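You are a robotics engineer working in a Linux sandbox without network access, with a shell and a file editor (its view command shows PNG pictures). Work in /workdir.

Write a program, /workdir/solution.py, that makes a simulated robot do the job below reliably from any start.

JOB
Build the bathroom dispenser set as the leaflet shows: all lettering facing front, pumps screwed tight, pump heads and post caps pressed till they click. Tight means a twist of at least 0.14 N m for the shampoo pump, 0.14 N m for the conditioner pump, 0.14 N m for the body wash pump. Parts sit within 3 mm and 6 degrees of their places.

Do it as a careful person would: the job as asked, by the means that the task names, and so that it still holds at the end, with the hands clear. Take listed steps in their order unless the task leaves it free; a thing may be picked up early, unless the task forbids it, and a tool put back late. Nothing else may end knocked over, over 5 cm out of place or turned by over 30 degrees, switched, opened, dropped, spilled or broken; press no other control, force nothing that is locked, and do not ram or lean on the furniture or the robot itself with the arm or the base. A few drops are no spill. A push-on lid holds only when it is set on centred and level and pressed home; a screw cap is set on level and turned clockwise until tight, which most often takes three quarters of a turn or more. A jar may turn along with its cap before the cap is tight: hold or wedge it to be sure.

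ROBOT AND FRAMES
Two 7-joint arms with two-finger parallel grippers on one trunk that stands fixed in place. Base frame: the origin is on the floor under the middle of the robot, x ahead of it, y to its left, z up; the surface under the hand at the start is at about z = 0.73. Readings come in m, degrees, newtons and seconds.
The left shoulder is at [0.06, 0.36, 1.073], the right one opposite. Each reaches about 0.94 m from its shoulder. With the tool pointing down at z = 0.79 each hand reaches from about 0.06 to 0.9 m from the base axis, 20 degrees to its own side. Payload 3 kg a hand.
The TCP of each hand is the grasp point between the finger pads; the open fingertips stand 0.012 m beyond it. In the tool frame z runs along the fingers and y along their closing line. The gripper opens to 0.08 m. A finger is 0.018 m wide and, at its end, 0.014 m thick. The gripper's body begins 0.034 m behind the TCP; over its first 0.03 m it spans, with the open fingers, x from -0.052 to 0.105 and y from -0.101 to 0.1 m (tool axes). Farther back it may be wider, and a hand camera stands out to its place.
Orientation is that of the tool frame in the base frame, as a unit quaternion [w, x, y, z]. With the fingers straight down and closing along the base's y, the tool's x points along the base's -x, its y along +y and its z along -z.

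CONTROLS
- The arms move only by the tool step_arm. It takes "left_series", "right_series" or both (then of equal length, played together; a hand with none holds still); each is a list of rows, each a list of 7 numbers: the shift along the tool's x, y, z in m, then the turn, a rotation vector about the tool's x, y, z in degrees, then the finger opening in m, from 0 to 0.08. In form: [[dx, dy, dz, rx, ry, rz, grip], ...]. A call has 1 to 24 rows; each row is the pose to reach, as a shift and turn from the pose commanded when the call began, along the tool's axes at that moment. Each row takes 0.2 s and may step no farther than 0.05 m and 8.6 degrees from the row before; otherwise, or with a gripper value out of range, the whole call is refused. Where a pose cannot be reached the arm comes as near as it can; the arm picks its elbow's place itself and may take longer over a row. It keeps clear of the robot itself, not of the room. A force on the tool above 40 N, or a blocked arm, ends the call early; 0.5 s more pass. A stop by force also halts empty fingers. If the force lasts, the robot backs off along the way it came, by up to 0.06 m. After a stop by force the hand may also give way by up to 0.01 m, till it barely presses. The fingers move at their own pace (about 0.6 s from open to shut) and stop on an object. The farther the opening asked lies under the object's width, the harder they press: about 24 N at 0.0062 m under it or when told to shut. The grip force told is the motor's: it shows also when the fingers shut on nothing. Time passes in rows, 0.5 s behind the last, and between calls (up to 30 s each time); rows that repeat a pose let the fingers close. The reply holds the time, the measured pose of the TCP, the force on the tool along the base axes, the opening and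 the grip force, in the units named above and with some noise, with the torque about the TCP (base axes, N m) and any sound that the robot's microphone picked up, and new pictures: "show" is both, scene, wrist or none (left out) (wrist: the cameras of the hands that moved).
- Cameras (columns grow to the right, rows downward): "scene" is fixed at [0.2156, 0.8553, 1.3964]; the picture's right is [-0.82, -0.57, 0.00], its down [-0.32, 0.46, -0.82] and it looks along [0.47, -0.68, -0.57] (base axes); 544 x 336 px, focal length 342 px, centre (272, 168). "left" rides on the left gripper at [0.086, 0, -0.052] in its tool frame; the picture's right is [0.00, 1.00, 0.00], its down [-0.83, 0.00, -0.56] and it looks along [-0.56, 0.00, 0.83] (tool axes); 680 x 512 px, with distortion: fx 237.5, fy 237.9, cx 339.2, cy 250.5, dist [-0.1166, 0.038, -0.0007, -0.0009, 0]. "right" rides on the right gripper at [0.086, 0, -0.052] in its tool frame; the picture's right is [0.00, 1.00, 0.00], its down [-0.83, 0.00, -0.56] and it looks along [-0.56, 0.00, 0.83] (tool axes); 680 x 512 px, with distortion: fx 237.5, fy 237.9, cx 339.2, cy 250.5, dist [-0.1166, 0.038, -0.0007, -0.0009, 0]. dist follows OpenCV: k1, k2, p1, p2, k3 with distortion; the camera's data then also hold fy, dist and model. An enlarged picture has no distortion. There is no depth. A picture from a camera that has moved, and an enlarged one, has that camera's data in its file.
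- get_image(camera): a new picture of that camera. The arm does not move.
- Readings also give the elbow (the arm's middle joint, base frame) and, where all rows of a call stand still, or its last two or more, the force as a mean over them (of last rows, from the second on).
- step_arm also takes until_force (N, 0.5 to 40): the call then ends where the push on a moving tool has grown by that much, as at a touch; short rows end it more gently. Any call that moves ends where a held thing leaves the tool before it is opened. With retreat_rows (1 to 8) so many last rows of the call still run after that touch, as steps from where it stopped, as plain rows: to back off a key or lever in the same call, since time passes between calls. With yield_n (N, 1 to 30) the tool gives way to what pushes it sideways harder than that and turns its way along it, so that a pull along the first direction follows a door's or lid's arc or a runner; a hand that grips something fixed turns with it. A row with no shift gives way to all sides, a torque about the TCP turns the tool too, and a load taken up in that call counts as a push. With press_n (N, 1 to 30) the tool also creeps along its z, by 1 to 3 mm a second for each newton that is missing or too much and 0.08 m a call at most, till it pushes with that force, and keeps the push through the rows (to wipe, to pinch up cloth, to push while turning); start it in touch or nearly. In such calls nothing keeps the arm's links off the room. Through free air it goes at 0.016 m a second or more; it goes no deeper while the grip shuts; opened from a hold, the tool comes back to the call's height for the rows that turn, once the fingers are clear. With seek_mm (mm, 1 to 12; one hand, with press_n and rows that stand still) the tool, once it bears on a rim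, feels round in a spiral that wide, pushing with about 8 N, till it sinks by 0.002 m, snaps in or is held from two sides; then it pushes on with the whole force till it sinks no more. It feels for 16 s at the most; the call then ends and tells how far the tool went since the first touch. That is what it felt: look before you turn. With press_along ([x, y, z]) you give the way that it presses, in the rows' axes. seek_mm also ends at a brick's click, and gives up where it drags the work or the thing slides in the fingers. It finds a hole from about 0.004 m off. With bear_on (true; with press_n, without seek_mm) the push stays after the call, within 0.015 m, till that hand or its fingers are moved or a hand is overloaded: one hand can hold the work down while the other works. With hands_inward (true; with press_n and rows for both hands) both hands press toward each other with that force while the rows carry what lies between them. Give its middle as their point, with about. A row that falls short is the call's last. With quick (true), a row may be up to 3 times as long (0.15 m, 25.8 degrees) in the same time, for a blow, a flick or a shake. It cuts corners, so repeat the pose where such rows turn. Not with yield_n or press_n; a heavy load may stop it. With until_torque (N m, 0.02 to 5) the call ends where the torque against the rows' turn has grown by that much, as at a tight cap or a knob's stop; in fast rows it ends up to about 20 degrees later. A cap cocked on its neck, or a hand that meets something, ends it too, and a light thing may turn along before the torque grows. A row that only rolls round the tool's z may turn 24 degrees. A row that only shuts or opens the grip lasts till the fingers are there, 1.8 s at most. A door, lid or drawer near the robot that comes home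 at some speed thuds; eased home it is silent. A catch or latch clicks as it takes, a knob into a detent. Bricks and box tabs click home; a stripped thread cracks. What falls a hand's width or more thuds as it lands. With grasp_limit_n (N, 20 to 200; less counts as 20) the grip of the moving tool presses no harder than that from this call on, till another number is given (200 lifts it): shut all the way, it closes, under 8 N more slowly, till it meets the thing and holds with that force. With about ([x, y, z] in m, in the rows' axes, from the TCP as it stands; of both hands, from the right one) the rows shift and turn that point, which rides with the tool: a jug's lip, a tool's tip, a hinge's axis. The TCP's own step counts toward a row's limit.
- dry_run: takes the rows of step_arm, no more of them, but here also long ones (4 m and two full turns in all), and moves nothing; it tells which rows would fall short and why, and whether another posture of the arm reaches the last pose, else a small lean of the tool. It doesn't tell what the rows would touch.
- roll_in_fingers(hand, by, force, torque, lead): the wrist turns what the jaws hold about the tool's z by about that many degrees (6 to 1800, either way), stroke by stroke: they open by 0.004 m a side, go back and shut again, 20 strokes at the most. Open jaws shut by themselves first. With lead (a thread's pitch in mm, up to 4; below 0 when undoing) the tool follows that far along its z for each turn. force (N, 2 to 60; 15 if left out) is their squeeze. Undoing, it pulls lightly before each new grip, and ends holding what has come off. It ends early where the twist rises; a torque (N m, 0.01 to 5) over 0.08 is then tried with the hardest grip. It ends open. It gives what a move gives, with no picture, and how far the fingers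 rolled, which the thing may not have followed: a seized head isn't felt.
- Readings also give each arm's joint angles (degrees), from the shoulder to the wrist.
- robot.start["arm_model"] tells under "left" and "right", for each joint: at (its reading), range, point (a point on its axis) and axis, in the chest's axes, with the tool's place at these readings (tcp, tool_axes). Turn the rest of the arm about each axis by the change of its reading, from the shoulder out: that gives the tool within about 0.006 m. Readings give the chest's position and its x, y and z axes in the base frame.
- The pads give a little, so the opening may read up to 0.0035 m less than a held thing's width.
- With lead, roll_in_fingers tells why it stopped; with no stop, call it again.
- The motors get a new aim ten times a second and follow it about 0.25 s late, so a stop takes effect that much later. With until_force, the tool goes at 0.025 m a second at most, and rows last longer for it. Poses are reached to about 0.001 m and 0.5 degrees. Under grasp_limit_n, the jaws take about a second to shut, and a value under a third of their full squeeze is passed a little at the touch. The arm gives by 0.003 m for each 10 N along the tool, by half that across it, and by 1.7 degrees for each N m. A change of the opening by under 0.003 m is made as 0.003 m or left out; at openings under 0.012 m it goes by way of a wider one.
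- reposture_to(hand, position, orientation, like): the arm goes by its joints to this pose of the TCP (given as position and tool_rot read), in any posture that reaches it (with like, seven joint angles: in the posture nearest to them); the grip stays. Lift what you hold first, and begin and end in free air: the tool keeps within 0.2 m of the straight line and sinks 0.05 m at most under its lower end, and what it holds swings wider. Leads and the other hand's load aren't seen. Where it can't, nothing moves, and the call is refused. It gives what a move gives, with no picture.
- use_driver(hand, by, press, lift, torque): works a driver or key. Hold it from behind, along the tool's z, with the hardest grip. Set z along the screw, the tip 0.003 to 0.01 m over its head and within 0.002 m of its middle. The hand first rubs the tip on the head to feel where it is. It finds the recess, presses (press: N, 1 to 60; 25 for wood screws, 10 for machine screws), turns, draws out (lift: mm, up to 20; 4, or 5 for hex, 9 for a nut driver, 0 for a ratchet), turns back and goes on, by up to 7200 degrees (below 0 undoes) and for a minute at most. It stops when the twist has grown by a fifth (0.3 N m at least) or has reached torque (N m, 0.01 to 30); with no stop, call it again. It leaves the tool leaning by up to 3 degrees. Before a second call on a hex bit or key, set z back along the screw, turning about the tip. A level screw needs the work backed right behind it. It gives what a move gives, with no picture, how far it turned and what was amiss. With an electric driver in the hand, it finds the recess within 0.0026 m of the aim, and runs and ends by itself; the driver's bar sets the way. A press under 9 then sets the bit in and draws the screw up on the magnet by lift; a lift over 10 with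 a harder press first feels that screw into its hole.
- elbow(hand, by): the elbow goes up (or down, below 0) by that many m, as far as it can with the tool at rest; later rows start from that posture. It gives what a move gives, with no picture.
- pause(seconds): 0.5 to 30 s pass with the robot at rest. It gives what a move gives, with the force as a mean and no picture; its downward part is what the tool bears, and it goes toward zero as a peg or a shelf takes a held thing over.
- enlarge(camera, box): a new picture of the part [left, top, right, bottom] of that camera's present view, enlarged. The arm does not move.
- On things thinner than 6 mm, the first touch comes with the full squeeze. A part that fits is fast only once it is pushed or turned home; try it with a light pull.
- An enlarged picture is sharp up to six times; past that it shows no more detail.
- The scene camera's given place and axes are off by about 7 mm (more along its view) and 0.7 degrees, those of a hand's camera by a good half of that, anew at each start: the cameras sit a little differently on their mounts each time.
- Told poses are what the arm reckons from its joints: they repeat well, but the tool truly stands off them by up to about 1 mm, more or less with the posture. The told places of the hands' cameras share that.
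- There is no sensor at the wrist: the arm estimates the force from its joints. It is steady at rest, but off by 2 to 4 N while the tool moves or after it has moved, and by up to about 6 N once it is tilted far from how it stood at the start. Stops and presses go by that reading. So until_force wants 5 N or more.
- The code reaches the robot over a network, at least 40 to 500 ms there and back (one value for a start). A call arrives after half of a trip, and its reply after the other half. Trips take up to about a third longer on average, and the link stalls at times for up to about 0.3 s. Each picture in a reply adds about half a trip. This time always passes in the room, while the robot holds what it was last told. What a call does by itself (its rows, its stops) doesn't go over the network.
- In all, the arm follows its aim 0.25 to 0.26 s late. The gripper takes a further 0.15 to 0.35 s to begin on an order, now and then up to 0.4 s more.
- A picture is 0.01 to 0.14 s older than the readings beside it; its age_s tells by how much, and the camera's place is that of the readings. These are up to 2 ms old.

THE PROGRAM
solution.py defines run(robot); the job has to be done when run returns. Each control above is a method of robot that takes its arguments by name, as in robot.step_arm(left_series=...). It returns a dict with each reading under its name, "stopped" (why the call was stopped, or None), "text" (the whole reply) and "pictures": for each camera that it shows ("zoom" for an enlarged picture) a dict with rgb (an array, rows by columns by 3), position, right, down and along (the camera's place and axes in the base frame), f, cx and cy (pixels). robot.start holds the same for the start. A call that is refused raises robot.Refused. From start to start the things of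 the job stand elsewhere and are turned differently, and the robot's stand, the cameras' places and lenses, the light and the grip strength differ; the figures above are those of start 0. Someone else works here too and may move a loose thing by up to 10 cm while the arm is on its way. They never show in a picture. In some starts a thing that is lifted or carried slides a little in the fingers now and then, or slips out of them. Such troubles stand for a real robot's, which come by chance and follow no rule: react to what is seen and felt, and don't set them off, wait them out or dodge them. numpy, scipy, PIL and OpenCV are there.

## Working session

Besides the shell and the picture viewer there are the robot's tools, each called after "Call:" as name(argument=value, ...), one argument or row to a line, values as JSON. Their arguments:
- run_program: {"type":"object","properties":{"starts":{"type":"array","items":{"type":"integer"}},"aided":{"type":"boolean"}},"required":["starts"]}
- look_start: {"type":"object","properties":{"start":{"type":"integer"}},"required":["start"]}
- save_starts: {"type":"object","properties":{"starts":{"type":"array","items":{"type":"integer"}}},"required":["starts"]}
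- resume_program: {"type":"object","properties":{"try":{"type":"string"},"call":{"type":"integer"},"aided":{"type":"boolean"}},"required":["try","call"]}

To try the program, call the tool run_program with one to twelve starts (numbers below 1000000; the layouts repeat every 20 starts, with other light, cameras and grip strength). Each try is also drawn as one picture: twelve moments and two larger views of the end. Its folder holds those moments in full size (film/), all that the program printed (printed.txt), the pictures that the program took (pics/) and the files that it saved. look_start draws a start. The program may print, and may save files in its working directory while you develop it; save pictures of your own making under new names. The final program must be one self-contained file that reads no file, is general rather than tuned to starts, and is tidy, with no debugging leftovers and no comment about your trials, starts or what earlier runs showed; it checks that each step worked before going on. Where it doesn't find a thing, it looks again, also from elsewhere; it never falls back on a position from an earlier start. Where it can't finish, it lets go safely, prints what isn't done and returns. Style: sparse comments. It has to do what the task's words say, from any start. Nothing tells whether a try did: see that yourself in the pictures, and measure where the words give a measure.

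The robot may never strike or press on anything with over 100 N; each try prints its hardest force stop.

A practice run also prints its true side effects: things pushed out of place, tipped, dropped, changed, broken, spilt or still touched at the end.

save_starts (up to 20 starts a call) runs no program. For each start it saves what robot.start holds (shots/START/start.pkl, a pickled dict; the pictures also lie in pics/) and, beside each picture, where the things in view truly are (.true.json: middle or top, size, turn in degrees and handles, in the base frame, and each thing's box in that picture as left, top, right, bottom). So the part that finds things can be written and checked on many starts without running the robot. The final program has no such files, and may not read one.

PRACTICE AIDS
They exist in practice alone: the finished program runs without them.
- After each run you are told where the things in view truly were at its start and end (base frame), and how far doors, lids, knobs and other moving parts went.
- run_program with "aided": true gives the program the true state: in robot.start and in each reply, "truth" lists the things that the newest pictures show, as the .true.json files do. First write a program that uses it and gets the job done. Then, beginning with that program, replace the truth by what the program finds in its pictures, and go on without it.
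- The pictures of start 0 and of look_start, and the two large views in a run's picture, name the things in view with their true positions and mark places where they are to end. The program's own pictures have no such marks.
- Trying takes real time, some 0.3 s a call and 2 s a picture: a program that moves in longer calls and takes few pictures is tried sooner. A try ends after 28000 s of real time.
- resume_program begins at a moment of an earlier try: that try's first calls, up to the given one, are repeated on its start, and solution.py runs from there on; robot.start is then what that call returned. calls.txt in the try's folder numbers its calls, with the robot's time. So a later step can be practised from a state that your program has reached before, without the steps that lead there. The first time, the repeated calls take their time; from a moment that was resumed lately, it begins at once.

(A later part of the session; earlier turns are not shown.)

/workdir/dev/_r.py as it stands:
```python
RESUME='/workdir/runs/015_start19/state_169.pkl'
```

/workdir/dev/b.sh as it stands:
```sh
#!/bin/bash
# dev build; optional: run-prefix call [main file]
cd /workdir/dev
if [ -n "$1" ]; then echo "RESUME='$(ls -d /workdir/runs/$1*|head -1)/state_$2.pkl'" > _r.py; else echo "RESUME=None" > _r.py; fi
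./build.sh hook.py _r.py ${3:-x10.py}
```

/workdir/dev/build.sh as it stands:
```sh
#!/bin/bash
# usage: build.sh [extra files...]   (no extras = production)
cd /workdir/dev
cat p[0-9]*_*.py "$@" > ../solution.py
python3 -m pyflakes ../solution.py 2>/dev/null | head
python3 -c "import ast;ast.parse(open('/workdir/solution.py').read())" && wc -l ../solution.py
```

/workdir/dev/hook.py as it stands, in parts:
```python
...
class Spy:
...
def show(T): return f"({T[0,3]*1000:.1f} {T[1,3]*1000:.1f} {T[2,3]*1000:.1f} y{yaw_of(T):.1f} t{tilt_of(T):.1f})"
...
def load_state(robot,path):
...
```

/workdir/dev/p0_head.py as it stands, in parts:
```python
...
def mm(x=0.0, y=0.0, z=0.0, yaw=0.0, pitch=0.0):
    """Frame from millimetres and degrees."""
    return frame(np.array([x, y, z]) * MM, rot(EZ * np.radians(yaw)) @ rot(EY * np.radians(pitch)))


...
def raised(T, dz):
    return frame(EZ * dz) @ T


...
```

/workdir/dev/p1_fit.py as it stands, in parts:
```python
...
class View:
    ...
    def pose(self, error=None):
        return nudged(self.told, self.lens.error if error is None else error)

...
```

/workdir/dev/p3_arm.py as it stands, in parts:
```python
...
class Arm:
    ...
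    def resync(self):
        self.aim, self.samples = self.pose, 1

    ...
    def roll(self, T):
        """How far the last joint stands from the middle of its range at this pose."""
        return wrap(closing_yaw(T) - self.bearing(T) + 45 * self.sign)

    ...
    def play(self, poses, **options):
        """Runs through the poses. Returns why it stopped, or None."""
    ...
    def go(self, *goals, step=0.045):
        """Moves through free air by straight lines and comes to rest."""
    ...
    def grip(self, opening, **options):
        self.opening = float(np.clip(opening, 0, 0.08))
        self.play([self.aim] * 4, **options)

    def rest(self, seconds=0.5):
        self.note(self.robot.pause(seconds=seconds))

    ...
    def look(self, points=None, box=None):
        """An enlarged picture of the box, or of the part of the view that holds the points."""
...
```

Call:
resume_program(
  try="015_start19",
  call=169,
  aided=true,
)

```text
start 19: the program ran to its end; ended at 436 s after 43 calls; force stops 0; side effects: dispensers shampoo pump is still touched; picture: runs/016_start19/film.png
truly, at the start (base frame, m): dispenser stand middle [0.607, 0.03, 0.794], turned -83.0 degrees; shampoo bottle middle [0.682, 0.203, 0.791], turned 95.0 degrees; shampoo name plate middle [0.522, 0.322, 0.748], turned -101.0 degrees; conditioner bottle middle [0.762, 0.486, 0.791], turned 155.0 degrees; conditioner name plate middle [0.506, 0.242, 0.748], turned -101.0 degrees; body wash bottle middle [0.735, 0.02, 0.791], turned -139.0 degrees; body wash name plate middle [0.538, 0.403, 0.748], turned -101.0 degrees; lock bar middle [0.614, 0.376, 0.746], turned -82.0 degrees; shampoo pump middle [0.746, -0.178, 0.806], turned -101.0 degrees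; shampoo pump head middle [0.618, -0.349, 0.74], turned -133.0 degrees; conditioner pump middle [0.735, -0.235, 0.806], turned -101.0 degrees; conditioner pump head middle [0.537, -0.175, 0.74], turned -98.0 degrees; body wash pump middle [0.725, -0.292, 0.806], turned -101.0 degrees; body wash pump head middle [0.494, -0.248, 0.74], turned -94.0 degrees; post cap middle [0.503, -0.089, 0.739], turned -101.0 degrees; post cap middle [0.546, -0.127, 0.739], turned -123.0 degrees
truly, at the end (base frame, m): dispenser stand middle [0.607, 0.03, 0.794], turned -83.0 degrees; shampoo bottle middle [0.615, 0.094, 0.803], turned -83.0 degrees; shampoo name plate middle [0.522, 0.322, 0.748], turned -101.0 degrees; conditioner bottle middle [0.623, 0.032, 0.803], turned -83.0 degrees; conditioner name plate middle [0.506, 0.242, 0.748], turned -101.0 degrees; body wash bottle middle [0.631, -0.029, 0.803], turned -83.0 degrees; body wash name plate middle [0.538, 0.403, 0.748], turned -101.0 degrees; lock bar middle [0.624, 0.032, 0.843], turned -83.0 degrees; shampoo pump middle [0.615, 0.094, 0.831], turned 17.0 degrees; shampoo pump head middle [0.618, -0.349, 0.74], turned -133.0 degrees; conditioner pump middle [0.735, -0.235, 0.806], turned -101.0 degrees; conditioner pump head middle [0.537, -0.175, 0.74], turned -98.0 degrees; body wash pump middle [0.725, -0.292, 0.806], turned -101.0 degrees; body wash pump head middle [0.494, -0.248, 0.74], turned -94.0 degrees; post cap middle [0.636, -0.073, 0.857], turned -104.0 degrees; post cap middle [0.61, 0.137, 0.857], turned -120.0 degrees

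  #202 v13 t422 c2 turned   2.8 over 50 [-0.3 -0.1  4.4] [-0.13  0.21 -0.05] 0.030 [('stand', [0.607, 0.03, 0.794], -83.0, 0), ('ottle', [0.615, 0.094, 0.803], -84.0, 0), (' pump', [0.615, 0.094, 0.832], 118.0, 0)] 
  #204 v14 t425 c2 turned   2.5 over 20 [-0.9  1.2  5.7] [-0.44  0.39 -0.17] 0.030 [('stand', [0.607, 0.03, 0.794], -83.0, 0), ('ottle', [0.615, 0.094, 0.803], -84.0, 0), (' pump', [0.615, 0.094, 0.832], 88.0, 0)] 
  #206 v15 t429 c2 turned   2.3 over -10 [-0.7 -0.6  6.3] [-0.09  0.07 -0.1 ] 0.030 [('stand', [0.607, 0.03, 0.794], -83.0, 0), ('ottle', [0.616, 0.094, 0.803], -84.0, 0), (' pump', [0.616, 0.094, 0.831], 57.0, 0)] 
  #208 v16 t432 c2 turned   2.1 over -40 [-0.3 -0.6  3.9] [ 0.4   0.35 -0.19] 0.030 [('stand', [0.607, 0.03, 0.794], -83.0, 0), ('ottle', [0.615, 0.094, 0.803], -84.0, 0), (' pump', [0.615, 0.094, 0.831], 28.0, 0)] 
      #209 step_arm {'press_n': 5, 'until_torque': 0.25} stopped: stopped in row 3 (right hand): the torque grew by the amount asked; the commanded pose is now the measured one {'stopped in row 3 (right hand)': 'the torque grew by the amount asked; the commanded pose is now the measured one'}
  #210 v17 t434 c2 turned   2.3 over -51 [ 0.7  0.2 -0.4] [-0.19  0.06 -0.07] 0.030 [('stand', [0.607, 0.03, 0.794], -83.0, 0), ('ottle', [0.615, 0.094, 0.803], -83.0, 0), (' pump', [0.615, 0.094, 0.831], 17.0, 0)] 
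time_s: 433.8
left_position: [0.4802, 0.4504, 1.0897]
left_tool_rot: [0.001, 0.003, 1.0, -0.001]
left_wrist_force: [0.8, 0.5, -0.6]
left_torque: [-0.02, 0.09, 0.09]
left_gripper_width: 0.0486
left_gripper_force: 0.1
left_joint angles: [-6.1, -21.4, -5.6, 138.3, -2.2, 63.0, -10.6]
left_elbow: [0.0199, 0.364, 1.3969]
right_position: [0.6152, 0.0935, 0.867]
right_tool_rot: [0.0, -0.285, 0.959, 0.001]
right_wrist_force: [0.7, 0.2, -0.4]
right_torque: [-0.19, 0.06, -0.07]
right_gripper_width: 0.0305
right_gripper_force: 40.9
right_joint angles: [48.7, 43.9, -11.9, 85.0, 10.5, 52.2, 0.5]
right_elbow: [0.2559, -0.1631, 1.2449]
right joints allow a turn about the tool's z of: [130.0, -230.0]
chest position: [0.0, 0.0001, 1.073]
chest axes: [[1.0, 0.0, 0.0], [0.0, 1.0, -0.0001], [0.0, 0.0001, 1.0]]
stopped in row 3 (right hand): the torque grew by the amount asked; the commanded pose is now the measured one
  #212 v18 t435 c2 rest   2.2 over -51 [ 0.7  0.1 -0.1] [-0.13  0.07 -0.08] 0.030 [('stand', [0.607, 0.03, 0.794], -83.0, 0), ('ottle', [0.615, 0.094, 0.803], -83.0, 0), (' pump', [0.615, 0.094, 0.831], 17.0, 0)]
```

```bash
cd /workdir; cut -c1-330 runs/016_start19/printed.txt | head -40
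```

```text
== state 169 before shampoo pump
  #169 v0 t361 c0 pick shampoo pump (745.4 -178.4 829.8 y-0.5 t0.0) right 0.010 (0.0 0.0 15.0 y180.0 t180.0) -60 
  #171 v1 t364 c1 sight shampoo pump (745.8 -178.3 829.8 y-0.5 t0.0) 0.753  | err -0.2 -0.3 -0.5 y-0.0 truetilt 0
  #173 v1 t368 c1 slid   0.3 left [-0.8  0.3 -1.5] 
  #174 v1 t370 c1 gripped   30.600 41.000 
  #178 v2 t379 c1 sight shampoo pump (616.7 94.2 961.8 y36.8 t0.1) 0.788  | err 0.7 0.3 -1.5 y0.0 truetilt 0
  #178 v2 t379 c1 hold   (0.5 0.2 0.3 y-0.0 t0.1) 
  #179 v3 t379 c1 sight stand (607.1 29.7 730.0 y-82.9 t0.0) 0.905  | err 0.1 -0.3 -0.5 y0.1 truetilt 0
  #180 v4 t379 c1 sight shampoo bottle (615.1 93.1 742.0 y-82.9 t0.0) 0.797  | err 0.1 0.1 0.8 y-0.9 truetilt 0
      #182 step_arm {'until_force': 8} stopped: stopped in row 21 (right hand): the force on the tool changed by as much as was asked; the commanded pose now lies on the row's line, as far along as the tool got {'stopped in row 21 (right hand)': "the force on the tool changed by as much as was asked; the commanded pose now lies 
  #182 v4 t386 c1 slid   6.9 left [0.  0.  0.1] 
  #183 v5 t386 c2 on   6.9 over -47 [0.  0.  0.1] [-0.01 -0.04 -0.02] 0.031 [('stand', [0.607, 0.03, 0.794], -83.0, 0), ('ottle', [0.615, 0.093, 0.803], -82.0, 0), (' pump', [0.615, 0.093, 0.834], -63.0, 0)] 
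[{'name': 'dispenser stand', 'centre': [0.607, 0.03, 0.794], 'size': [0.24, 0.1, 0.128], 'yaw': -83.0, 'tilt': 0, 'foot_top_z': [0.73, 0.858]}, {'name': 'shampoo bottle', 'centre': [0.615, 0.093, 0.803], 'size': [0.048, 0.048, 0.122], 'yaw': -82.0, 'tilt': 0, 'foot_top_z': [0.742, 0.864]}, {'name': 'shampoo name plate', 'centre'
  #185 v6 t389 c2 turned   6.5 over -77 [-0.7  0.   5.1] [-0.02  0.06  0.01] 0.031 [('stand', [0.607, 0.03, 0.794], -83.0, 0), ('ottle', [0.615, 0.094, 0.803], -84.0, 0), (' pump', [0.615, 0.094, 0.833], -93.0, 0)] 
  #187 v7 t392 c2 turned   6.5 over -107 [0.  0.7 4.1] [-0.15 -0.03 -0.14] 0.031 [('stand', [0.607, 0.03, 0.794], -83.0, 0), ('ottle', [0.616, 0.094, 0.803], -84.0, 0), (' pump', [0.616, 0.094, 0.833], -123.0, 0)] 
  #189 v8 t396 c2 turned   6.3 over -137 [0.4 0.1 5.1] [-0.08 -0.1  -0.05] 0.031 [('stand', [0.607, 0.03, 0.794], -83.0, 0), ('ottle', [0.615, 0.094, 0.803], -85.0, 0), (' pump', [0.615, 0.094, 0.833], -153.0, 0)] 
  #191 v9 t398 c2 open   6.3 over -137 [ 0.   0.2 -0.5] [-0.07 -0.11 -0.07] 0.037 [('stand', [0.607, 0.03, 0.794], -83.0, 0), ('ottle', [0.615, 0.094, 0.803], -84.0, 0), (' pump', [0.615, 0.094, 0.833], -153.0, 0)] 
  #196 v10 t414 c2 regrip   3.7 over 140 [ 0.6 -0.1 -0.2] [-0.03  0.18 -0.01] 0.030 [('stand', [0.607, 0.03, 0.794], -83.0, 0), ('ottle', [0.616, 0.093, 0.803], -84.0, 0), (' pump', [0.616, 0.093, 0.833], -153.0, 0)] 
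  #198 v11 t416 c2 turned   3.3 over 110 [-1.7  0.3  4.7] [-0.33  0.05 -0.03] 0.030 [('stand', [0.607, 0.03, 0.794], -83.0, 0), ('ottle', [0.616, 0.094, 0.803], -84.0, 0), (' pump', [0.616, 0.094, 0.832], 178.0, 0)] 
  #200 v12 t419 c2 turned   3.0 over 80 [-0.7 -0.8  2.6] [-0.07  0.1  -0.02] 0.030 [('stand', [0.607, 0.03, 0.794], -83.0, 0), ('ottle', [0.616, 0.094, 0.803], -84.0, 0), (' pump', [0.616, 0.094, 0.832], 148.0, 0)] 
  #202 v13 t422 c2 turned   2.8 over 50 [-0.3 -0.1  4.4] [-0.13  0.21 -0.05] 0.030 [('stand', [0.607, 0.03, 0.794], -83.0, 0), ('ottle', [0.615, 0.094, 0.803], -84.0, 0), (' pump', [0.615, 0.094, 0.832], 118.0, 0)] 
  #204 v14 t425 c2 turned   2.5 over 20 [-0.9  1.2  5.7] [-0.44  0.39 -0.17] 0.030 [('stand', [0.607, 0.03, 0.794], -83.0, 0), ('ottle', [0.615, 0.094, 0.803], -84.0, 0), (' pump', [0.615, 0.094, 0.832], 88.0, 0)] 
  #206 v15 t429 c2 turned   2.3 over -10 [-0.7 -0.6  6.3] [-0.09  0.07 -0.1 ] 0.030 [('stand', [0.607, 0.03, 0.794], -83.0, 0), ('ottle', [0.616, 0.094, 0.803], -84.0, 0), (' pump', [0.616, 0.094, 0.831], 57.0, 0)] 
  #208 v16 t432 c2 turned   2.1 over -40 [-0.3 -0.6  3.9] [ 0.4   0.35 -0.19] 0.030 [('stand', [0.607, 0.03, 0.794], -83.0, 0), ('ottle', [0.615, 0.094, 0.803], -84.0, 0), (' pump', [0.615, 0.094, 0.831], 28.0, 0)] 
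      #209 step_arm {'press_n': 5, 'until_torque': 0.25} stopped: stopped in row 3 (right hand): the torque grew by the amount asked; the commanded pose is now the measured one {'stopped in row 3 (right hand)': 'the torque grew by the amount asked; the commanded pose is now the measured one'}
  #210 v17 t434 c2 turned   2.3 over -51 [ 0.7  0.2 -0.4] [-0.19  0.06 -0.07] 0.030 [('stand', [0.607, 0.03, 0.794], -83.0, 0), ('ottle', [0.615, 0.094, 0.803], -83.0, 0), (' pump', [0.615, 0.094, 0.831], 17.0, 0)] 
time_s: 433.8
left_position: [0.4802, 0.4504, 1.0897]
left_tool_rot: [0.001, 0.003, 1.0, -0.001]
left_wrist_force: [0.8, 0.5, -0.6]
left_torque: [-0.02, 0.09, 0.09]
left_gripper_width: 0.0486
left_gripper_force: 0.1
left_joint angles: [-6.1, -21.4, -5.6, 138.3, -2.2, 63.0, -10.6]
left_elbow: [0.0199, 0.364, 1.3969]
right_position: [0.6152, 0.0935, 0.867]
right_tool_rot: [0.0, -0.285, 0.959, 0.001]
right_wrist_force: [0.7, 0.2, -0.4]
right_torque: [-0.19, 0.06, -0.07]
right_gripper_width: 0.0305
```

```bash
cd /workdir/dev; cat > x12.py <<'EOF'
def pump_truth(arm):
    arm.look(box=[200,200,480,410])
    t=[t for t in ROBOT[0].seen if t['name']=='shampoo pump' or t['name']=='shampoo bottle' or t['name']=='dispenser stand']
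    return [(t['name'][-5:],t['centre'][2],t['yaw']) for t in t]
def run(robot):
    robot=Spy(robot)
    J=load_state(robot,RESUME); arm=J.arms[0]; arm.rest(); arm.resync(); arm.opening=0
    y0=arm.roll(arm.pose)
    for k in range(36):
        arm.play([arm.aim@mm(yaw=1),arm.aim@mm(yaw=2)]+[arm.aim@mm(yaw=2)]*2)
        tz=[arm.torque[2]]
        for _ in range(3): arm.rest(); tz.append(arm.torque[2])
        print(k,f'aim {arm.roll(arm.aim)-y0:.1f} pose {arm.roll(arm.pose)-y0:.1f}',np.round(tz,2),np.round(arm.force,1),arm.joints[6],pump_truth(arm))
EOF
./b.sh 015 169 x12.py
```

```text
1540 ../solution.py
```

Call:
resume_program(
  try="016_start19",
  call=212,
  aided=true,
)

```text
start 19: the program ran to its end; ended at 635 s after 181 calls; force stops 0; side effects: dispensers shampoo pump is still touched; picture: runs/017_start19/film.png
truly, at the start (base frame, m): dispenser stand middle [0.607, 0.03, 0.794], turned -83.0 degrees; shampoo bottle middle [0.682, 0.203, 0.791], turned 95.0 degrees; shampoo name plate middle [0.522, 0.322, 0.748], turned -101.0 degrees; conditioner bottle middle [0.762, 0.486, 0.791], turned 155.0 degrees; conditioner name plate middle [0.506, 0.242, 0.748], turned -101.0 degrees; body wash bottle middle [0.735, 0.02, 0.791], turned -139.0 degrees; body wash name plate middle [0.538, 0.403, 0.748], turned -101.0 degrees; lock bar middle [0.614, 0.376, 0.746], turned -82.0 degrees; shampoo pump middle [0.746, -0.178, 0.806], turned -101.0 degrees; shampoo pump head middle [0.618, -0.349, 0.74], turned -133.0 degrees; conditioner pump middle [0.735, -0.235, 0.806], turned -101.0 degrees; conditioner pump head middle [0.537, -0.175, 0.74], turned -98.0 degrees; body wash pump middle [0.725, -0.292, 0.806],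 turned -101.0 degrees; body wash pump head middle [0.494, -0.248, 0.74], turned -94.0 degrees; post cap middle [0.503, -0.089, 0.739], turned -101.0 degrees; post cap middle [0.546, -0.127, 0.739], turned -123.0 degrees
truly, at the end (base frame, m): dispenser stand middle [0.607, 0.03, 0.794], turned -83.0 degrees; shampoo bottle middle [0.615, 0.094, 0.803], turned -84.0 degrees; shampoo name plate middle [0.522, 0.322, 0.748], turned -101.0 degrees; conditioner bottle middle [0.623, 0.032, 0.803], turned -83.0 degrees; conditioner name plate middle [0.506, 0.242, 0.748], turned -101.0 degrees; body wash bottle middle [0.631, -0.029, 0.803], turned -83.0 degrees; body wash name plate middle [0.538, 0.403, 0.748], turned -101.0 degrees; lock bar middle [0.624, 0.032, 0.843], turned -83.0 degrees; shampoo pump middle [0.615, 0.094, 0.831], turned -55.0 degrees; shampoo pump head middle [0.618, -0.349, 0.74], turned -133.0 degrees; conditioner pump middle [0.735, -0.235, 0.806], turned -101.0 degrees; conditioner pump head middle [0.537, -0.175, 0.74], turned -98.0 degrees; body wash pump middle [0.725, -0.292, 0.806], turned -101.0 degrees; body wash pump head middle [0.494, -0.248, 0.74], turned -94.0 degrees; post cap middle [0.636, -0.073, 0.857], turned -104.0 degrees; post cap middle [0.61, 0.137, 0.857], turned -120.0 degrees
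19 aim -40.0 pose -39.6 [-0.11 -0.11 -0.12 -0.12] [-0.3 -0.2 -0.5] 36.9 [('stand', 0.794, -83.0), ('ottle', 0.803, -85.0), (' pump', 0.831, -23.0)]
20 aim -42.0 pose -41.7 [-0.04 -0.04 -0.05 -0.04] [-0.6 -0.6 -1.2] 38.8 [('stand', 0.794, -83.0), ('ottle', 0.803, -85.0), (' pump', 0.831, -25.0)]
21 aim -44.0 pose -43.7 [-0.02 -0.02 -0.01 -0.01] [-0.7 -0.7 -1.2] 40.8 [('stand', 0.794, -83.0), ('ottle', 0.803, -84.0), (' pump', 0.831, -27.0)]
22 aim -46.0 pose -45.9 [-0.05 -0.04 -0.05 -0.05] [-0.2  0.1 -1.3] 42.7 [('stand', 0.794, -83.0), ('ottle', 0.803, -84.0), (' pump', 0.831, -29.0)]
23 aim -48.0 pose -47.8 [-0.13 -0.12 -0.12 -0.14] [-0.6 -0.1  0.8] 44.6 [('stand', 0.794, -83.0), ('ottle', 0.803, -84.0), (' pump', 0.831, -31.0)]
24 aim -50.0 pose -49.5 [0.06 0.06 0.06 0.06] [ 0.   0.2 -0.9] 46.3 [('stand', 0.794, -83.0), ('ottle', 0.803, -84.0), (' pump', 0.831, -33.0)]
25 aim -52.0 pose -51.7 [-0.04 -0.03 -0.03 -0.03] [-0.2  0.3 -1.2] 48.3 [('stand', 0.794, -83.0), ('ottle', 0.803, -85.0), (' pump', 0.831, -35.0)]
26 aim -54.0 pose -53.6 [-0.07 -0.07 -0.07 -0.07] [ 0.  -0.1 -0.8] 50.0 [('stand', 0.794, -83.0), ('ottle', 0.803, -84.0), (' pump', 0.831, -37.0)]
27 aim -56.0 pose -56.0 [-0.17 -0.16 -0.16 -0.17] [-0.7  0.3 -1.6] 52.1 [('stand', 0.794, -83.0), ('ottle', 0.803, -84.0), (' pump', 0.831, -39.0)]
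28 aim -58.0 pose -57.7 [-0.03 -0.03 -0.03 -0.03] [-1.2  0.1 -0.7] 53.7 [('stand', 0.794, -83.0), ('ottle', 0.803, -84.0), (' pump', 0.831, -41.0)]
29 aim -60.0 pose -59.9 [-0.14 -0.15 -0.15 -0.14] [ 0.3 -1.1 -1.2] 55.8 [('stand', 0.794, -83.0), ('ottle', 0.803, -84.0), (' pump', 0.831, -43.0)]
30 aim -62.0 pose -61.7 [-0.04 -0.03 -0.04 -0.04] [ 0.7 -1.9 -0.4] 57.5 [('stand', 0.794, -83.0), ('ottle', 0.803, -84.0), (' pump', 0.831, -45.0)]
31 aim -64.0 pose -63.7 [ 0.    0.   -0.01 -0.01] [ 0.3 -1.  -0.2] 59.4 [('stand', 0.794, -83.0), ('ottle', 0.803, -84.0), (' pump', 0.831, -47.0)]
32 aim -66.0 pose -65.7 [0.03 0.04 0.04 0.03] [ 0.4 -1.7  0.6] 61.2 [('stand', 0.794, -83.0), ('ottle', 0.803, -84.0), (' pump', 0.831, -49.0)]
33 aim -68.0 pose -67.7 [0.08 0.08 0.07 0.07] [ 0.  -0.6 -0.6] 63.1 [('stand', 0.794, -83.0), ('ottle', 0.803, -84.0), (' pump', 0.831, -51.0)]
34 aim -70.0 pose -69.7 [0.06 0.06 0.05 0.06] [-0.9 -0.6 -1.5] 65.0 [('stand', 0.794, -83.0), ('ottle', 0.803, -84.0), (' pump', 0.831, -53.0)]
35 aim -72.0 pose -71.8 [-0.07 -0.06 -0.07 -0.07] [ 0.6  0.1 -0.3] 66.8 [('stand', 0.794, -83.0), ('ottle', 0.803, -84.0), (' pump', 0.831, -55.0)]
```

```bash
cd /workdir; cut -c1-230 runs/017_start19/printed.txt | head -50
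```

```text
0 aim -2.0 pose -1.8 [-0.13 -0.13 -0.13 -0.14] [ 0.8  0.  -0.5] 2.0 [('stand', 0.794, -83.0), ('ottle', 0.803, -84.0), (' pump', 0.831, 15.0)]
1 aim -4.0 pose -3.6 [-0.03 -0.04 -0.04 -0.05] [-1.3 -0.9 -1.9] 3.7 [('stand', 0.794, -83.0), ('ottle', 0.803, -84.0), (' pump', 0.831, 13.0)]
2 aim -6.0 pose -5.7 [0.07 0.07 0.07 0.06] [-0.6 -0.1  0.3] 5.7 [('stand', 0.794, -83.0), ('ottle', 0.803, -84.0), (' pump', 0.831, 11.0)]
3 aim -8.0 pose -7.7 [-0.1  -0.09 -0.1  -0.1 ] [-0.2 -1.3 -0.6] 7.4 [('stand', 0.794, -83.0), ('ottle', 0.803, -84.0), (' pump', 0.831, 9.0)]
4 aim -10.0 pose -9.5 [-0.02 -0.03 -0.03 -0.02] [ 0.2 -1.7 -1.3] 9.1 [('stand', 0.794, -83.0), ('ottle', 0.803, -84.0), (' pump', 0.831, 7.0)]
5 aim -12.0 pose -11.6 [-0.22 -0.23 -0.24 -0.23] [-0.8 -0.4 -1.5] 11.2 [('stand', 0.794, -83.0), ('ottle', 0.803, -84.0), (' pump', 0.831, 5.0)]
6 aim -14.0 pose -13.9 [ 0.   -0.01 -0.01 -0.01] [-0.6 -1.5 -0.9] 13.2 [('stand', 0.794, -83.0), ('ottle', 0.803, -84.0), (' pump', 0.831, 3.0)]
7 aim -16.0 pose -15.7 [0.06 0.05 0.06 0.05] [-0.2 -0.8  0.2] 14.9 [('stand', 0.794, -83.0), ('ottle', 0.803, -84.0), (' pump', 0.831, 1.0)]
8 aim -18.0 pose -17.8 [-0.02 -0.03 -0.03 -0.02] [-0.3 -1.4 -0.6] 16.9 [('stand', 0.794, -83.0), ('ottle', 0.803, -84.0), (' pump', 0.831, -1.0)]
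9 aim -20.0 pose -19.7 [0.02 0.03 0.02 0.01] [-0.3 -0.3 -0.1] 18.7 [('stand', 0.794, -83.0), ('ottle', 0.803, -84.0), (' pump', 0.831, -3.0)]
10 aim -22.0 pose -21.7 [-0.18 -0.18 -0.18 -0.19] [-0.7  0.2  0.3] 20.5 [('stand', 0.794, -83.0), ('ottle', 0.803, -84.0), (' pump', 0.831, -5.0)]
11 aim -24.0 pose -23.5 [-0.12 -0.12 -0.12 -0.12] [-0.3  0.1 -0.3] 22.1 [('stand', 0.794, -83.0), ('ottle', 0.803, -85.0), (' pump', 0.831, -7.0)]
12 aim -26.0 pose -25.6 [-0.17 -0.18 -0.18 -0.18] [-0.7 -0.3 -1.2] 24.0 [('stand', 0.794, -83.0), ('ottle', 0.803, -85.0), (' pump', 0.831, -9.0)]
13 aim -28.0 pose -27.6 [-0.05 -0.06 -0.06 -0.06] [ 0.1 -0.4 -1. ] 25.9 [('stand', 0.794, -83.0), ('ottle', 0.803, -85.0), (' pump', 0.831, -11.0)]
14 aim -30.0 pose -29.7 [-0.01 -0.02 -0.02 -0.02] [ 0.4 -0.3 -0.5] 27.8 [('stand', 0.794, -83.0), ('ottle', 0.803, -85.0), (' pump', 0.831, -13.0)]
15 aim -32.0 pose -31.5 [-0.08 -0.07 -0.08 -0.07] [ 0.3  0.2 -0.1] 29.4 [('stand', 0.794, -83.0), ('ottle', 0.803, -85.0), (' pump', 0.831, -15.0)]
16 aim -34.0 pose -33.7 [-0.01 -0.01 -0.01 -0.01] [ 0.3  0.  -0.5] 31.5 [('stand', 0.794, -83.0), ('ottle', 0.803, -85.0), (' pump', 0.831, -17.0)]
17 aim -36.0 pose -35.8 [-0.03 -0.02 -0.03 -0.02] [ 1.2 -1.4 -0.4] 33.4 [('stand', 0.794, -83.0), ('ottle', 0.803, -84.0), (' pump', 0.831, -19.0)]
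18 aim -38.0 pose -37.8 [-0.17 -0.17 -0.17 -0.17] [ 0.6 -0.4 -0.8] 35.2 [('stand', 0.794, -83.0), ('ottle', 0.803, -85.0), (' pump', 0.831, -21.0)]
19 aim -40.0 pose -39.6 [-0.11 -0.11 -0.12 -0.12] [-0.3 -0.2 -0.5] 36.9 [('stand', 0.794, -83.0), ('ottle', 0.803, -85.0), (' pump', 0.831, -23.0)]
20 aim -42.0 pose -41.7 [-0.04 -0.04 -0.05 -0.04] [-0.6 -0.6 -1.2] 38.8 [('stand', 0.794, -83.0), ('ottle', 0.803, -85.0), (' pump', 0.831, -25.0)]
21 aim -44.0 pose -43.7 [-0.02 -0.02 -0.01 -0.01] [-0.7 -0.7 -1.2] 40.8 [('stand', 0.794, -83.0), ('ottle', 0.803, -84.0), (' pump', 0.831, -27.0)]
22 aim -46.0 pose -45.9 [-0.05 -0.04 -0.05 -0.05] [-0.2  0.1 -1.3] 42.7 [('stand', 0.794, -83.0), ('ottle', 0.803, -84.0), (' pump', 0.831, -29.0)]
23 aim -48.0 pose -47.8 [-0.13 -0.12 -0.12 -0.14] [-0.6 -0.1  0.8] 44.6 [('stand', 0.794, -83.0), ('ottle', 0.803, -84.0), (' pump', 0.831, -31.0)]
24 aim -50.0 pose -49.5 [0.06 0.06 0.06 0.06] [ 0.   0.2 -0.9] 46.3 [('stand', 0.794, -83.0), ('ottle', 0.803, -84.0), (' pump', 0.831, -33.0)]
25 aim -52.0 pose -51.7 [-0.04 -0.03 -0.03 -0.03] [-0.2  0.3 -1.2] 48.3 [('stand', 0.794, -83.0), ('ottle', 0.803, -85.0), (' pump', 0.831, -35.0)]
26 aim -54.0 pose -53.6 [-0.07 -0.07 -0.07 -0.07] [ 0.  -0.1 -0.8] 50.0 [('stand', 0.794, -83.0), ('ottle', 0.803, -84.0), (' pump', 0.831, -37.0)]
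27 aim -56.0 pose -56.0 [-0.17 -0.16 -0.16 -0.17] [-0.7  0.3 -1.6] 52.1 [('stand', 0.794, -83.0), ('ottle', 0.803, -84.0), (' pump', 0.831, -39.0)]
28 aim -58.0 pose -57.7 [-0.03 -0.03 -0.03 -0.03] [-1.2  0.1 -0.7] 53.7 [('stand', 0.794, -83.0), ('ottle', 0.803, -84.0), (' pump', 0.831, -41.0)]
29 aim -60.0 pose -59.9 [-0.14 -0.15 -0.15 -0.14] [ 0.3 -1.1 -1.2] 55.8 [('stand', 0.794, -83.0), ('ottle', 0.803, -84.0), (' pump', 0.831, -43.0)]
30 aim -62.0 pose -61.7 [-0.04 -0.03 -0.04 -0.04] [ 0.7 -1.9 -0.4] 57.5 [('stand', 0.794, -83.0), ('ottle', 0.803, -84.0), (' pump', 0.831, -45.0)]
31 aim -64.0 pose -63.7 [ 0.    0.   -0.01 -0.01] [ 0.3 -1.  -0.2] 59.4 [('stand', 0.794, -83.0), ('ottle', 0.803, -84.0), (' pump', 0.831, -47.0)]
32 aim -66.0 pose -65.7 [0.03 0.04 0.04 0.03] [ 0.4 -1.7  0.6] 61.2 [('stand', 0.794, -83.0), ('ottle', 0.803, -84.0), (' pump', 0.831, -49.0)]
33 aim -68.0 pose -67.7 [0.08 0.08 0.07 0.07] [ 0.  -0.6 -0.6] 63.1 [('stand', 0.794, -83.0), ('ottle', 0.803, -84.0), (' pump', 0.831, -51.0)]
34 aim -70.0 pose -69.7 [0.06 0.06 0.05 0.06] [-0.9 -0.6 -1.5] 65.0 [('stand', 0.794, -83.0), ('ottle', 0.803, -84.0), (' pump', 0.831, -53.0)]
35 aim -72.0 pose -71.8 [-0.07 -0.06 -0.07 -0.07] [ 0.6  0.1 -0.3] 66.8 [('stand', 0.794, -83.0), ('ottle', 0.803, -84.0), (' pump', 0.831, -55.0)]
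```

```bash
cd /workdir/dev; cat > x12.py <<'EOF'
def pump_truth(arm):
    arm.look(box=[200,200,480,410])
    t=[t for t in ROBOT[0].seen if t['name']=='shampoo pump' or t['name']=='shampoo bottle' or t['name']=='dispenser stand']
    return [(t['name'][-5:],t['centre'][2],t['yaw']) for t in t]
def run(robot):
    robot=Spy(robot)
    J=load_state(robot,RESUME); arm=J.arms[0]; arm.rest(); arm.resync(); arm.opening=0
    T=arm.aim
    arm.grip(0.037)
    back=T@mm(yaw=-abs(arm.roll(T))-140)
    arm.go(raised(T,0.02)); print(show(arm.pose),show(arm.aim)); arm.go(raised(back,0.02)); print(show(arm.pose),show(arm.aim));arm.go(back); print(show(arm.pose),show(arm.aim),show(T))
    arm.grip(0)
    y0=arm.roll(arm.pose); step=5; n=0
    for k in range(70):
        if arm.roll(arm.aim)<-150: break
        arm.play([arm.aim@mm(yaw=step)]*3)
        if arm.torque[2]>0.15: step=2
        if step==2: n+=1
        print(k,f'aim {arm.roll(arm.aim)-y0:.1f} pose {arm.roll(arm.pose)-y0:.1f} z {arm.pose[2,3]*1000:.1f}',round(arm.torque[2],2),np.round(arm.force,1),arm.joints[6],pump_truth(arm) if k%4==0 or step==2 else '')
        if n>25: break
EOF
./b.sh 015 169 x12.py
```

```text
1547 ../solution.py
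```

Call:
resume_program(
  try="016_start19",
  call=212,
  aided=true,
)

```text
start 19: the program ran to its end; ended at 538 s after 81 calls; force stops 0; side effects: dispensers shampoo pump is still touched; picture: runs/018_start19/film.png
truly, at the start (base frame, m): dispenser stand middle [0.607, 0.03, 0.794], turned -83.0 degrees; shampoo bottle middle [0.682, 0.203, 0.791], turned 95.0 degrees; shampoo name plate middle [0.522, 0.322, 0.748], turned -101.0 degrees; conditioner bottle middle [0.762, 0.486, 0.791], turned 155.0 degrees; conditioner name plate middle [0.506, 0.242, 0.748], turned -101.0 degrees; body wash bottle middle [0.735, 0.02, 0.791], turned -139.0 degrees; body wash name plate middle [0.538, 0.403, 0.748], turned -101.0 degrees; lock bar middle [0.614, 0.376, 0.746], turned -82.0 degrees; shampoo pump middle [0.746, -0.178, 0.806], turned -101.0 degrees; shampoo pump head middle [0.618, -0.349, 0.74], turned -133.0 degrees; conditioner pump middle [0.735, -0.235, 0.806], turned -101.0 degrees; conditioner pump head middle [0.537, -0.175, 0.74], turned -98.0 degrees; body wash pump middle [0.725, -0.292, 0.806], turned -101.0 degrees; body wash pump head middle [0.494, -0.248, 0.74], turned -94.0 degrees; post cap middle [0.503, -0.089, 0.739], turned -101.0 degrees; post cap middle [0.546, -0.127, 0.739], turned -123.0 degrees
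truly, at the end (base frame, m): dispenser stand middle [0.607, 0.03, 0.794], turned -83.0 degrees; shampoo bottle middle [0.615, 0.094, 0.804], turned -84.0 degrees; shampoo name plate middle [0.522, 0.322, 0.748], turned -101.0 degrees; conditioner bottle middle [0.623, 0.032, 0.803], turned -83.0 degrees; conditioner name plate middle [0.506, 0.242, 0.748], turned -101.0 degrees; body wash bottle middle [0.631, -0.029, 0.803], turned -83.0 degrees; body wash name plate middle [0.538, 0.403, 0.748], turned -101.0 degrees; lock bar middle [0.623, 0.033, 0.843], turned -83.0 degrees; shampoo pump middle [0.615, 0.094, 0.83], turned 82.0 degrees; shampoo pump head middle [0.618, -0.349, 0.74], turned -133.0 degrees; conditioner pump middle [0.735, -0.235, 0.806], turned -101.0 degrees; conditioner pump head middle [0.537, -0.175, 0.74], turned -98.0 degrees; body wash pump middle [0.725, -0.292, 0.806], turned -101.0 degrees; body wash pump head middle [0.494, -0.248, 0.74], turned -94.0 degrees; post cap middle [0.636, -0.073, 0.857], turned -104.0 degrees; post cap middle [0.61, 0.137, 0.857], turned -120.0 degrees
 0.3 -0.7] -41.9 [('stand', 0.794, -83.0), ('ottle', 0.804, -84.0), (' pump', 0.83, -128.0)]
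29 aim -150.1 pose -149.9 z 866.1 -0.16 [ 0.1 -0.2 -0.7] -37.2 
30 aim -155.1 pose -154.9 z 866.4 -0.03 [-0.3  0.3 -0.7] -32.7 
31 aim -160.1 pose -160.1 z 866.2 0.01 [-0.2 -1.  -0.6] -27.9 
32 aim -165.1 pose -165.0 z 866.5 -0.12 [ 0.7 -1.5 -0.8] -23.3 [('stand', 0.794, -83.0), ('ottle', 0.804, -84.0), (' pump', 0.831, -148.0)]
33 aim -170.1 pose -170.1 z 866.5 -0.11 [ 0.5 -0.7 -1.8] -19.3 
34 aim -175.1 pose -174.9 z 866.5 -0.1 [ 0.7 -1.4 -0.5] -14.8 
35 aim -180.1 pose -180.2 z 866.4 -0.06 [ 0.  -1.7 -1.7] -9.9 
36 aim -185.1 pose -184.9 z 866.4 0.0 [ 0.2 -1.  -0.7] -5.5 [('stand', 0.794, -83.0), ('ottle', 0.804, -84.0), (' pump', 0.831, -168.0)]
37 aim -190.1 pose -189.9 z 866.4 -0.07 [ 2.6 -0.2 -1.9] -0.9 
38 aim -195.1 pose -194.9 z 866.3 0.12 [ 0.6 -0.8 -1.2] 3.6 
39 aim -200.1 pose -199.6 z 866.2 -0.02 [ 1.  -1.1 -0.4] 8.0 
40 aim -205.1 pose -204.7 z 865.9 -0.04 [-0.3 -1.6  0.4] 12.7 [('stand', 0.794, -83.0), ('ottle', 0.804, -83.0), (' pump', 0.83, 172.0)]
41 aim -210.1 pose -210.0 z 866.2 0.14 [ 0.9 -1.6 -1.5] 17.8 
42 aim -215.1 pose -215.0 z 866.2 -0.13 [ 1.7 -2.1 -0.3] 22.3 
43 aim -220.1 pose -219.9 z 866.2 -0.21 [-0.7 -1.3 -1.2] 26.8 
44 aim -225.1 pose -224.9 z 866.1 -0.08 [ 1.1 -1.5  0.2] 31.4 [('stand', 0.794, -83.0), ('ottle', 0.804, -84.0), (' pump', 0.831, 152.0)]
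45 aim -230.1 pose -229.9 z 866.1 -0.04 [ 1.2 -1.  -1.6] 36.1 
46 aim -235.1 pose -235.2 z 866.0 0.05 [ 0.7 -1.3 -0.5] 41.0 
47 aim -240.1 pose -239.8 z 866.0 -0.06 [ 1.1 -0.7 -0.8] 44.5 
48 aim -245.1 pose -244.7 z 866.0 -0.34 [-0.3 -0.4 -0.8] 49.1 [('stand', 0.794, -83.0), ('ottle', 0.804, -83.0), (' pump', 0.83, 132.0)]
49 aim -250.1 pose -250.0 z 866.0 -0.06 [ 1.1 -2.5 -0.3] 54.0 
50 aim -255.1 pose -255.0 z 865.9 -0.08 [-0.4 -0.8 -1.6] 58.7 
51 aim -260.1 pose -260.0 z 865.9 -0.18 [ 0.   0.2 -1.1] 63.3 
52 aim -265.1 pose -264.8 z 865.8 -0.04 [ 0.8 -0.7 -0.7] 67.7 [('stand', 0.794, -83.0), ('ottle', 0.804, -84.0), (' pump', 0.83, 112.0)]
53 aim -270.1 pose -269.8 z 865.8 -0.08 [ 0.9  0.1 -1.7] 72.4 
54 aim -275.1 pose -275.0 z 866.1 -0.2 [ 1.5  0.9 -2.5] 77.3 
55 aim -280.1 pose -279.9 z 866.1 -0.09 [-0.3 -0.5 -4. ] 81.7 
56 aim -285.1 pose -284.8 z 866.1 0.01 [-0.9 -0.2 -5.1] 86.3 [('stand', 0.794, -83.0), ('ottle', 0.804, -84.0), (' pump', 0.83, 92.0)]
57 aim -290.1 pose -290.0 z 866.1 -0.01 [ 0.  -0.5 -4.4] 91.0 
58 aim -295.1 pose -294.9 z 866.0 -0.08 [-1.2  0.  -4.6] 95.6
```

```bash
cd /workdir; cut -c1-230 runs/018_start19/printed.txt | head -60
```

```text
(615.5 93.6 886.8 y-146.9 t179.9) (615.4 93.6 886.9 y-146.9 t179.9)
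(615.3 93.4 886.6 y44.4 t179.8) (615.3 93.5 886.8 y44.3 t179.9)
(615.1 93.5 866.9 y44.3 t179.9) (615.2 93.6 866.9 y44.2 t179.9) (615.3 93.6 866.9 y-146.9 t179.9)
0 aim -5.1 pose -4.8 z 866.9 0.02 [ 0.3  0.1 -0.1] -170.4 [('stand', 0.794, -83.0), ('ottle', 0.803, -84.0), (' pump', 0.831, 12.0)]
1 aim -10.1 pose -9.8 z 866.9 -0.05 [ 0.   0.  -1.1] -165.9 
2 aim -15.1 pose -14.7 z 866.8 -0.04 [-0.4  0.6 -0.8] -161.4 
3 aim -20.1 pose -19.8 z 866.8 0.04 [-0.6  0.5 -2. ] -156.7 
4 aim -25.1 pose -24.8 z 866.7 0.02 [ 0.2  0.  -0.9] -152.1 [('stand', 0.794, -83.0), ('ottle', 0.803, -85.0), (' pump', 0.831, -8.0)]
5 aim -30.1 pose -29.6 z 866.7 0.07 [-0.7 -0.4 -2.2] -147.7 
6 aim -35.1 pose -34.8 z 866.7 -0.09 [-0.5 -0.8  0. ] -142.8 
7 aim -40.1 pose -39.7 z 866.6 -0.14 [ 0.5 -0.2 -1.5] -138.3 
8 aim -45.1 pose -44.9 z 866.7 0.04 [-0.6 -0.2 -0.8] -133.5 [('stand', 0.794, -83.0), ('ottle', 0.803, -84.0), (' pump', 0.831, -28.0)]
9 aim -50.1 pose -49.8 z 866.5 -0.14 [-0.4 -0.4 -0.5] -129.0 
10 aim -55.1 pose -54.9 z 866.5 -0.05 [-0.4  0.  -0.8] -124.2 
11 aim -60.1 pose -60.0 z 866.4 -0.1 [-0.1 -0.7 -0.7] -119.7 
12 aim -65.1 pose -64.9 z 866.4 -0.13 [ 0.  -1.3 -0.3] -115.0 [('stand', 0.794, -83.0), ('ottle', 0.803, -84.0), (' pump', 0.831, -48.0)]
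13 aim -70.1 pose -70.0 z 866.3 -0.15 [-0.3  0.4  0.6] -110.4 
14 aim -75.1 pose -74.8 z 866.3 -0.03 [ 0.   0.2 -0.5] -105.9 
15 aim -80.1 pose -80.0 z 866.8 -0.12 [ 0.1 -0.3 -1.2] -101.8 
16 aim -85.1 pose -85.0 z 866.3 -0.19 [-0.3 -0.9 -0.4] -97.3 [('stand', 0.794, -83.0), ('ottle', 0.803, -84.0), (' pump', 0.831, -68.0)]
17 aim -90.1 pose -89.9 z 866.6 0.03 [ 0.1 -1.  -0.3] -92.7 
18 aim -95.1 pose -94.9 z 866.3 -0.11 [ 0.7 -1.2  0.5] -88.0 
19 aim -100.1 pose -100.1 z 866.4 0.02 [ 1.8  0.4 -0.7] -83.3 
20 aim -105.1 pose -105.0 z 866.9 -0.09 [ 0.1 -0.1 -1.1] -78.8 [('stand', 0.794, -83.0), ('ottle', 0.804, -84.0), (' pump', 0.831, -88.0)]
21 aim -110.1 pose -109.8 z 866.7 -0.1 [-1.3 -0.1 -1. ] -74.4 
22 aim -115.1 pose -114.8 z 866.4 -0.11 [ 0.7  0.4 -0.7] -69.6 
23 aim -120.1 pose -119.9 z 866.6 0.01 [-0.2 -1.4 -0.7] -65.0 
24 aim -125.1 pose -125.0 z 866.3 -0.08 [ 0.5 -1.5 -0.5] -60.2 [('stand', 0.794, -83.0), ('ottle', 0.803, -84.0), (' pump', 0.831, -108.0)]
25 aim -130.1 pose -129.8 z 866.5 -0.15 [-0.2  0.6 -0.6] -55.9 
26 aim -135.1 pose -134.8 z 866.4 -0.09 [ 0.6 -1.2 -1.1] -51.2 
27 aim -140.1 pose -140.0 z 866.3 0.02 [ 0.5 -0.4 -0.5] -46.4 
28 aim -145.1 pose -144.9 z 866.2 -0.04 [ 1.5  0.3 -0.7] -41.9 [('stand', 0.794, -83.0), ('ottle', 0.804, -84.0), (' pump', 0.83, -128.0)]
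29 aim -150.1 pose -149.9 z 866.1 -0.16 [ 0.1 -0.2 -0.7] -37.2 
30 aim -155.1 pose -154.9 z 866.4 -0.03 [-0.3  0.3 -0.7] -32.7 
31 aim -160.1 pose -160.1 z 866.2 0.01 [-0.2 -1.  -0.6] -27.9 
32 aim -165.1 pose -165.0 z 866.5 -0.12 [ 0.7 -1.5 -0.8] -23.3 [('stand', 0.794, -83.0), ('ottle', 0.804, -84.0), (' pump', 0.831, -148.0)]
33 aim -170.1 pose -170.1 z 866.5 -0.11 [ 0.5 -0.7 -1.8] -19.3 
34 aim -175.1 pose -174.9 z 866.5 -0.1 [ 0.7 -1.4 -0.5] -14.8 
35 aim -180.1 pose -180.2 z 866.4 -0.06 [ 0.  -1.7 -1.7] -9.9 
36 aim -185.1 pose -184.9 z 866.4 0.0 [ 0.2 -1.  -0.7] -5.5 [('stand', 0.794, -83.0), ('ottle', 0.804, -84.0), (' pump', 0.831, -168.0)]
37 aim -190.1 pose -189.9 z 866.4 -0.07 [ 2.6 -0.2 -1.9] -0.9 
38 aim -195.1 pose -194.9 z 866.3 0.12 [ 0.6 -0.8 -1.2] 3.6 
39 aim -200.1 pose -199.6 z 866.2 -0.02 [ 1.  -1.1 -0.4] 8.0 
40 aim -205.1 pose -204.7 z 865.9 -0.04 [-0.3 -1.6  0.4] 12.7 [('stand', 0.794, -83.0), ('ottle', 0.804, -83.0), (' pump', 0.83, 172.0)]
41 aim -210.1 pose -210.0 z 866.2 0.14 [ 0.9 -1.6 -1.5] 17.8 
42 aim -215.1 pose -215.0 z 866.2 -0.13 [ 1.7 -2.1 -0.3] 22.3 
43 aim -220.1 pose -219.9 z 866.2 -0.21 [-0.7 -1.3 -1.2] 26.8 
44 aim -225.1 pose -224.9 z 866.1 -0.08 [ 1.1 -1.5  0.2] 31.4 [('stand', 0.794, -83.0), ('ottle', 0.804, -84.0), (' pump', 0.831, 152.0)]
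45 aim -230.1 pose -229.9 z 866.1 -0.04 [ 1.2 -1.  -1.6] 36.1 
46 aim -235.1 pose -235.2 z 866.0 0.05 [ 0.7 -1.3 -0.5] 41.0 
47 aim -240.1 pose -239.8 z 866.0 -0.06 [ 1.1 -0.7 -0.8] 44.5 
48 aim -245.1 pose -244.7 z 866.0 -0.34 [-0.3 -0.4 -0.8] 49.1 [('stand', 0.794, -83.0), ('ottle', 0.804, -83.0), (' pump', 0.83, 132.0)]
49 aim -250.1 pose -250.0 z 866.0 -0.06 [ 1.1 -2.5 -0.3] 54.0 
50 aim -255.1 pose -255.0 z 865.9 -0.08 [-0.4 -0.8 -1.6] 58.7 
51 aim -260.1 pose -260.0 z 865.9 -0.18 [ 0.   0.2 -1.1] 63.3 
52 aim -265.1 pose -264.8 z 865.8 -0.04 [ 0.8 -0.7 -0.7] 67.7 [('stand', 0.794, -83.0), ('ottle', 0.804, -84.0), (' pump', 0.83, 112.0)]
53 aim -270.1 pose -269.8 z 865.8 -0.08 [ 0.9  0.1 -1.7] 72.4 
54 aim -275.1 pose -275.0 z 866.1 -0.2 [ 1.5  0.9 -2.5] 77.3 
55 aim -280.1 pose -279.9 z 866.1 -0.09 [-0.3 -0.5 -4. ] 81.7 
56 aim -285.1 pose -284.8 z 866.1 0.01 [-0.9 -0.2 -5.1] 86.3 [('stand', 0.794, -83.0), ('ottle', 0.804, -84.0), (' pump', 0.83, 92.0)]
```

```bash
cd /workdir/dev; tail -2 ../runs/018_start19/calls.txt; sed -i 's/arm.go(back); print/back=raised(back,-0.003); arm.go(back); print/; s/if arm.torque\[2\]>0.15: step=2/if arm.torque[2]>0.2 or k>=24: step=2/; s/if n>25: break/if n>45: break/; s/range(70)/range(100)/' x12.py; ./b.sh 015 169 x12.py
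```

```text
292 536.5 s step_arm
293 537.8 s step_arm
1547 ../solution.py
```

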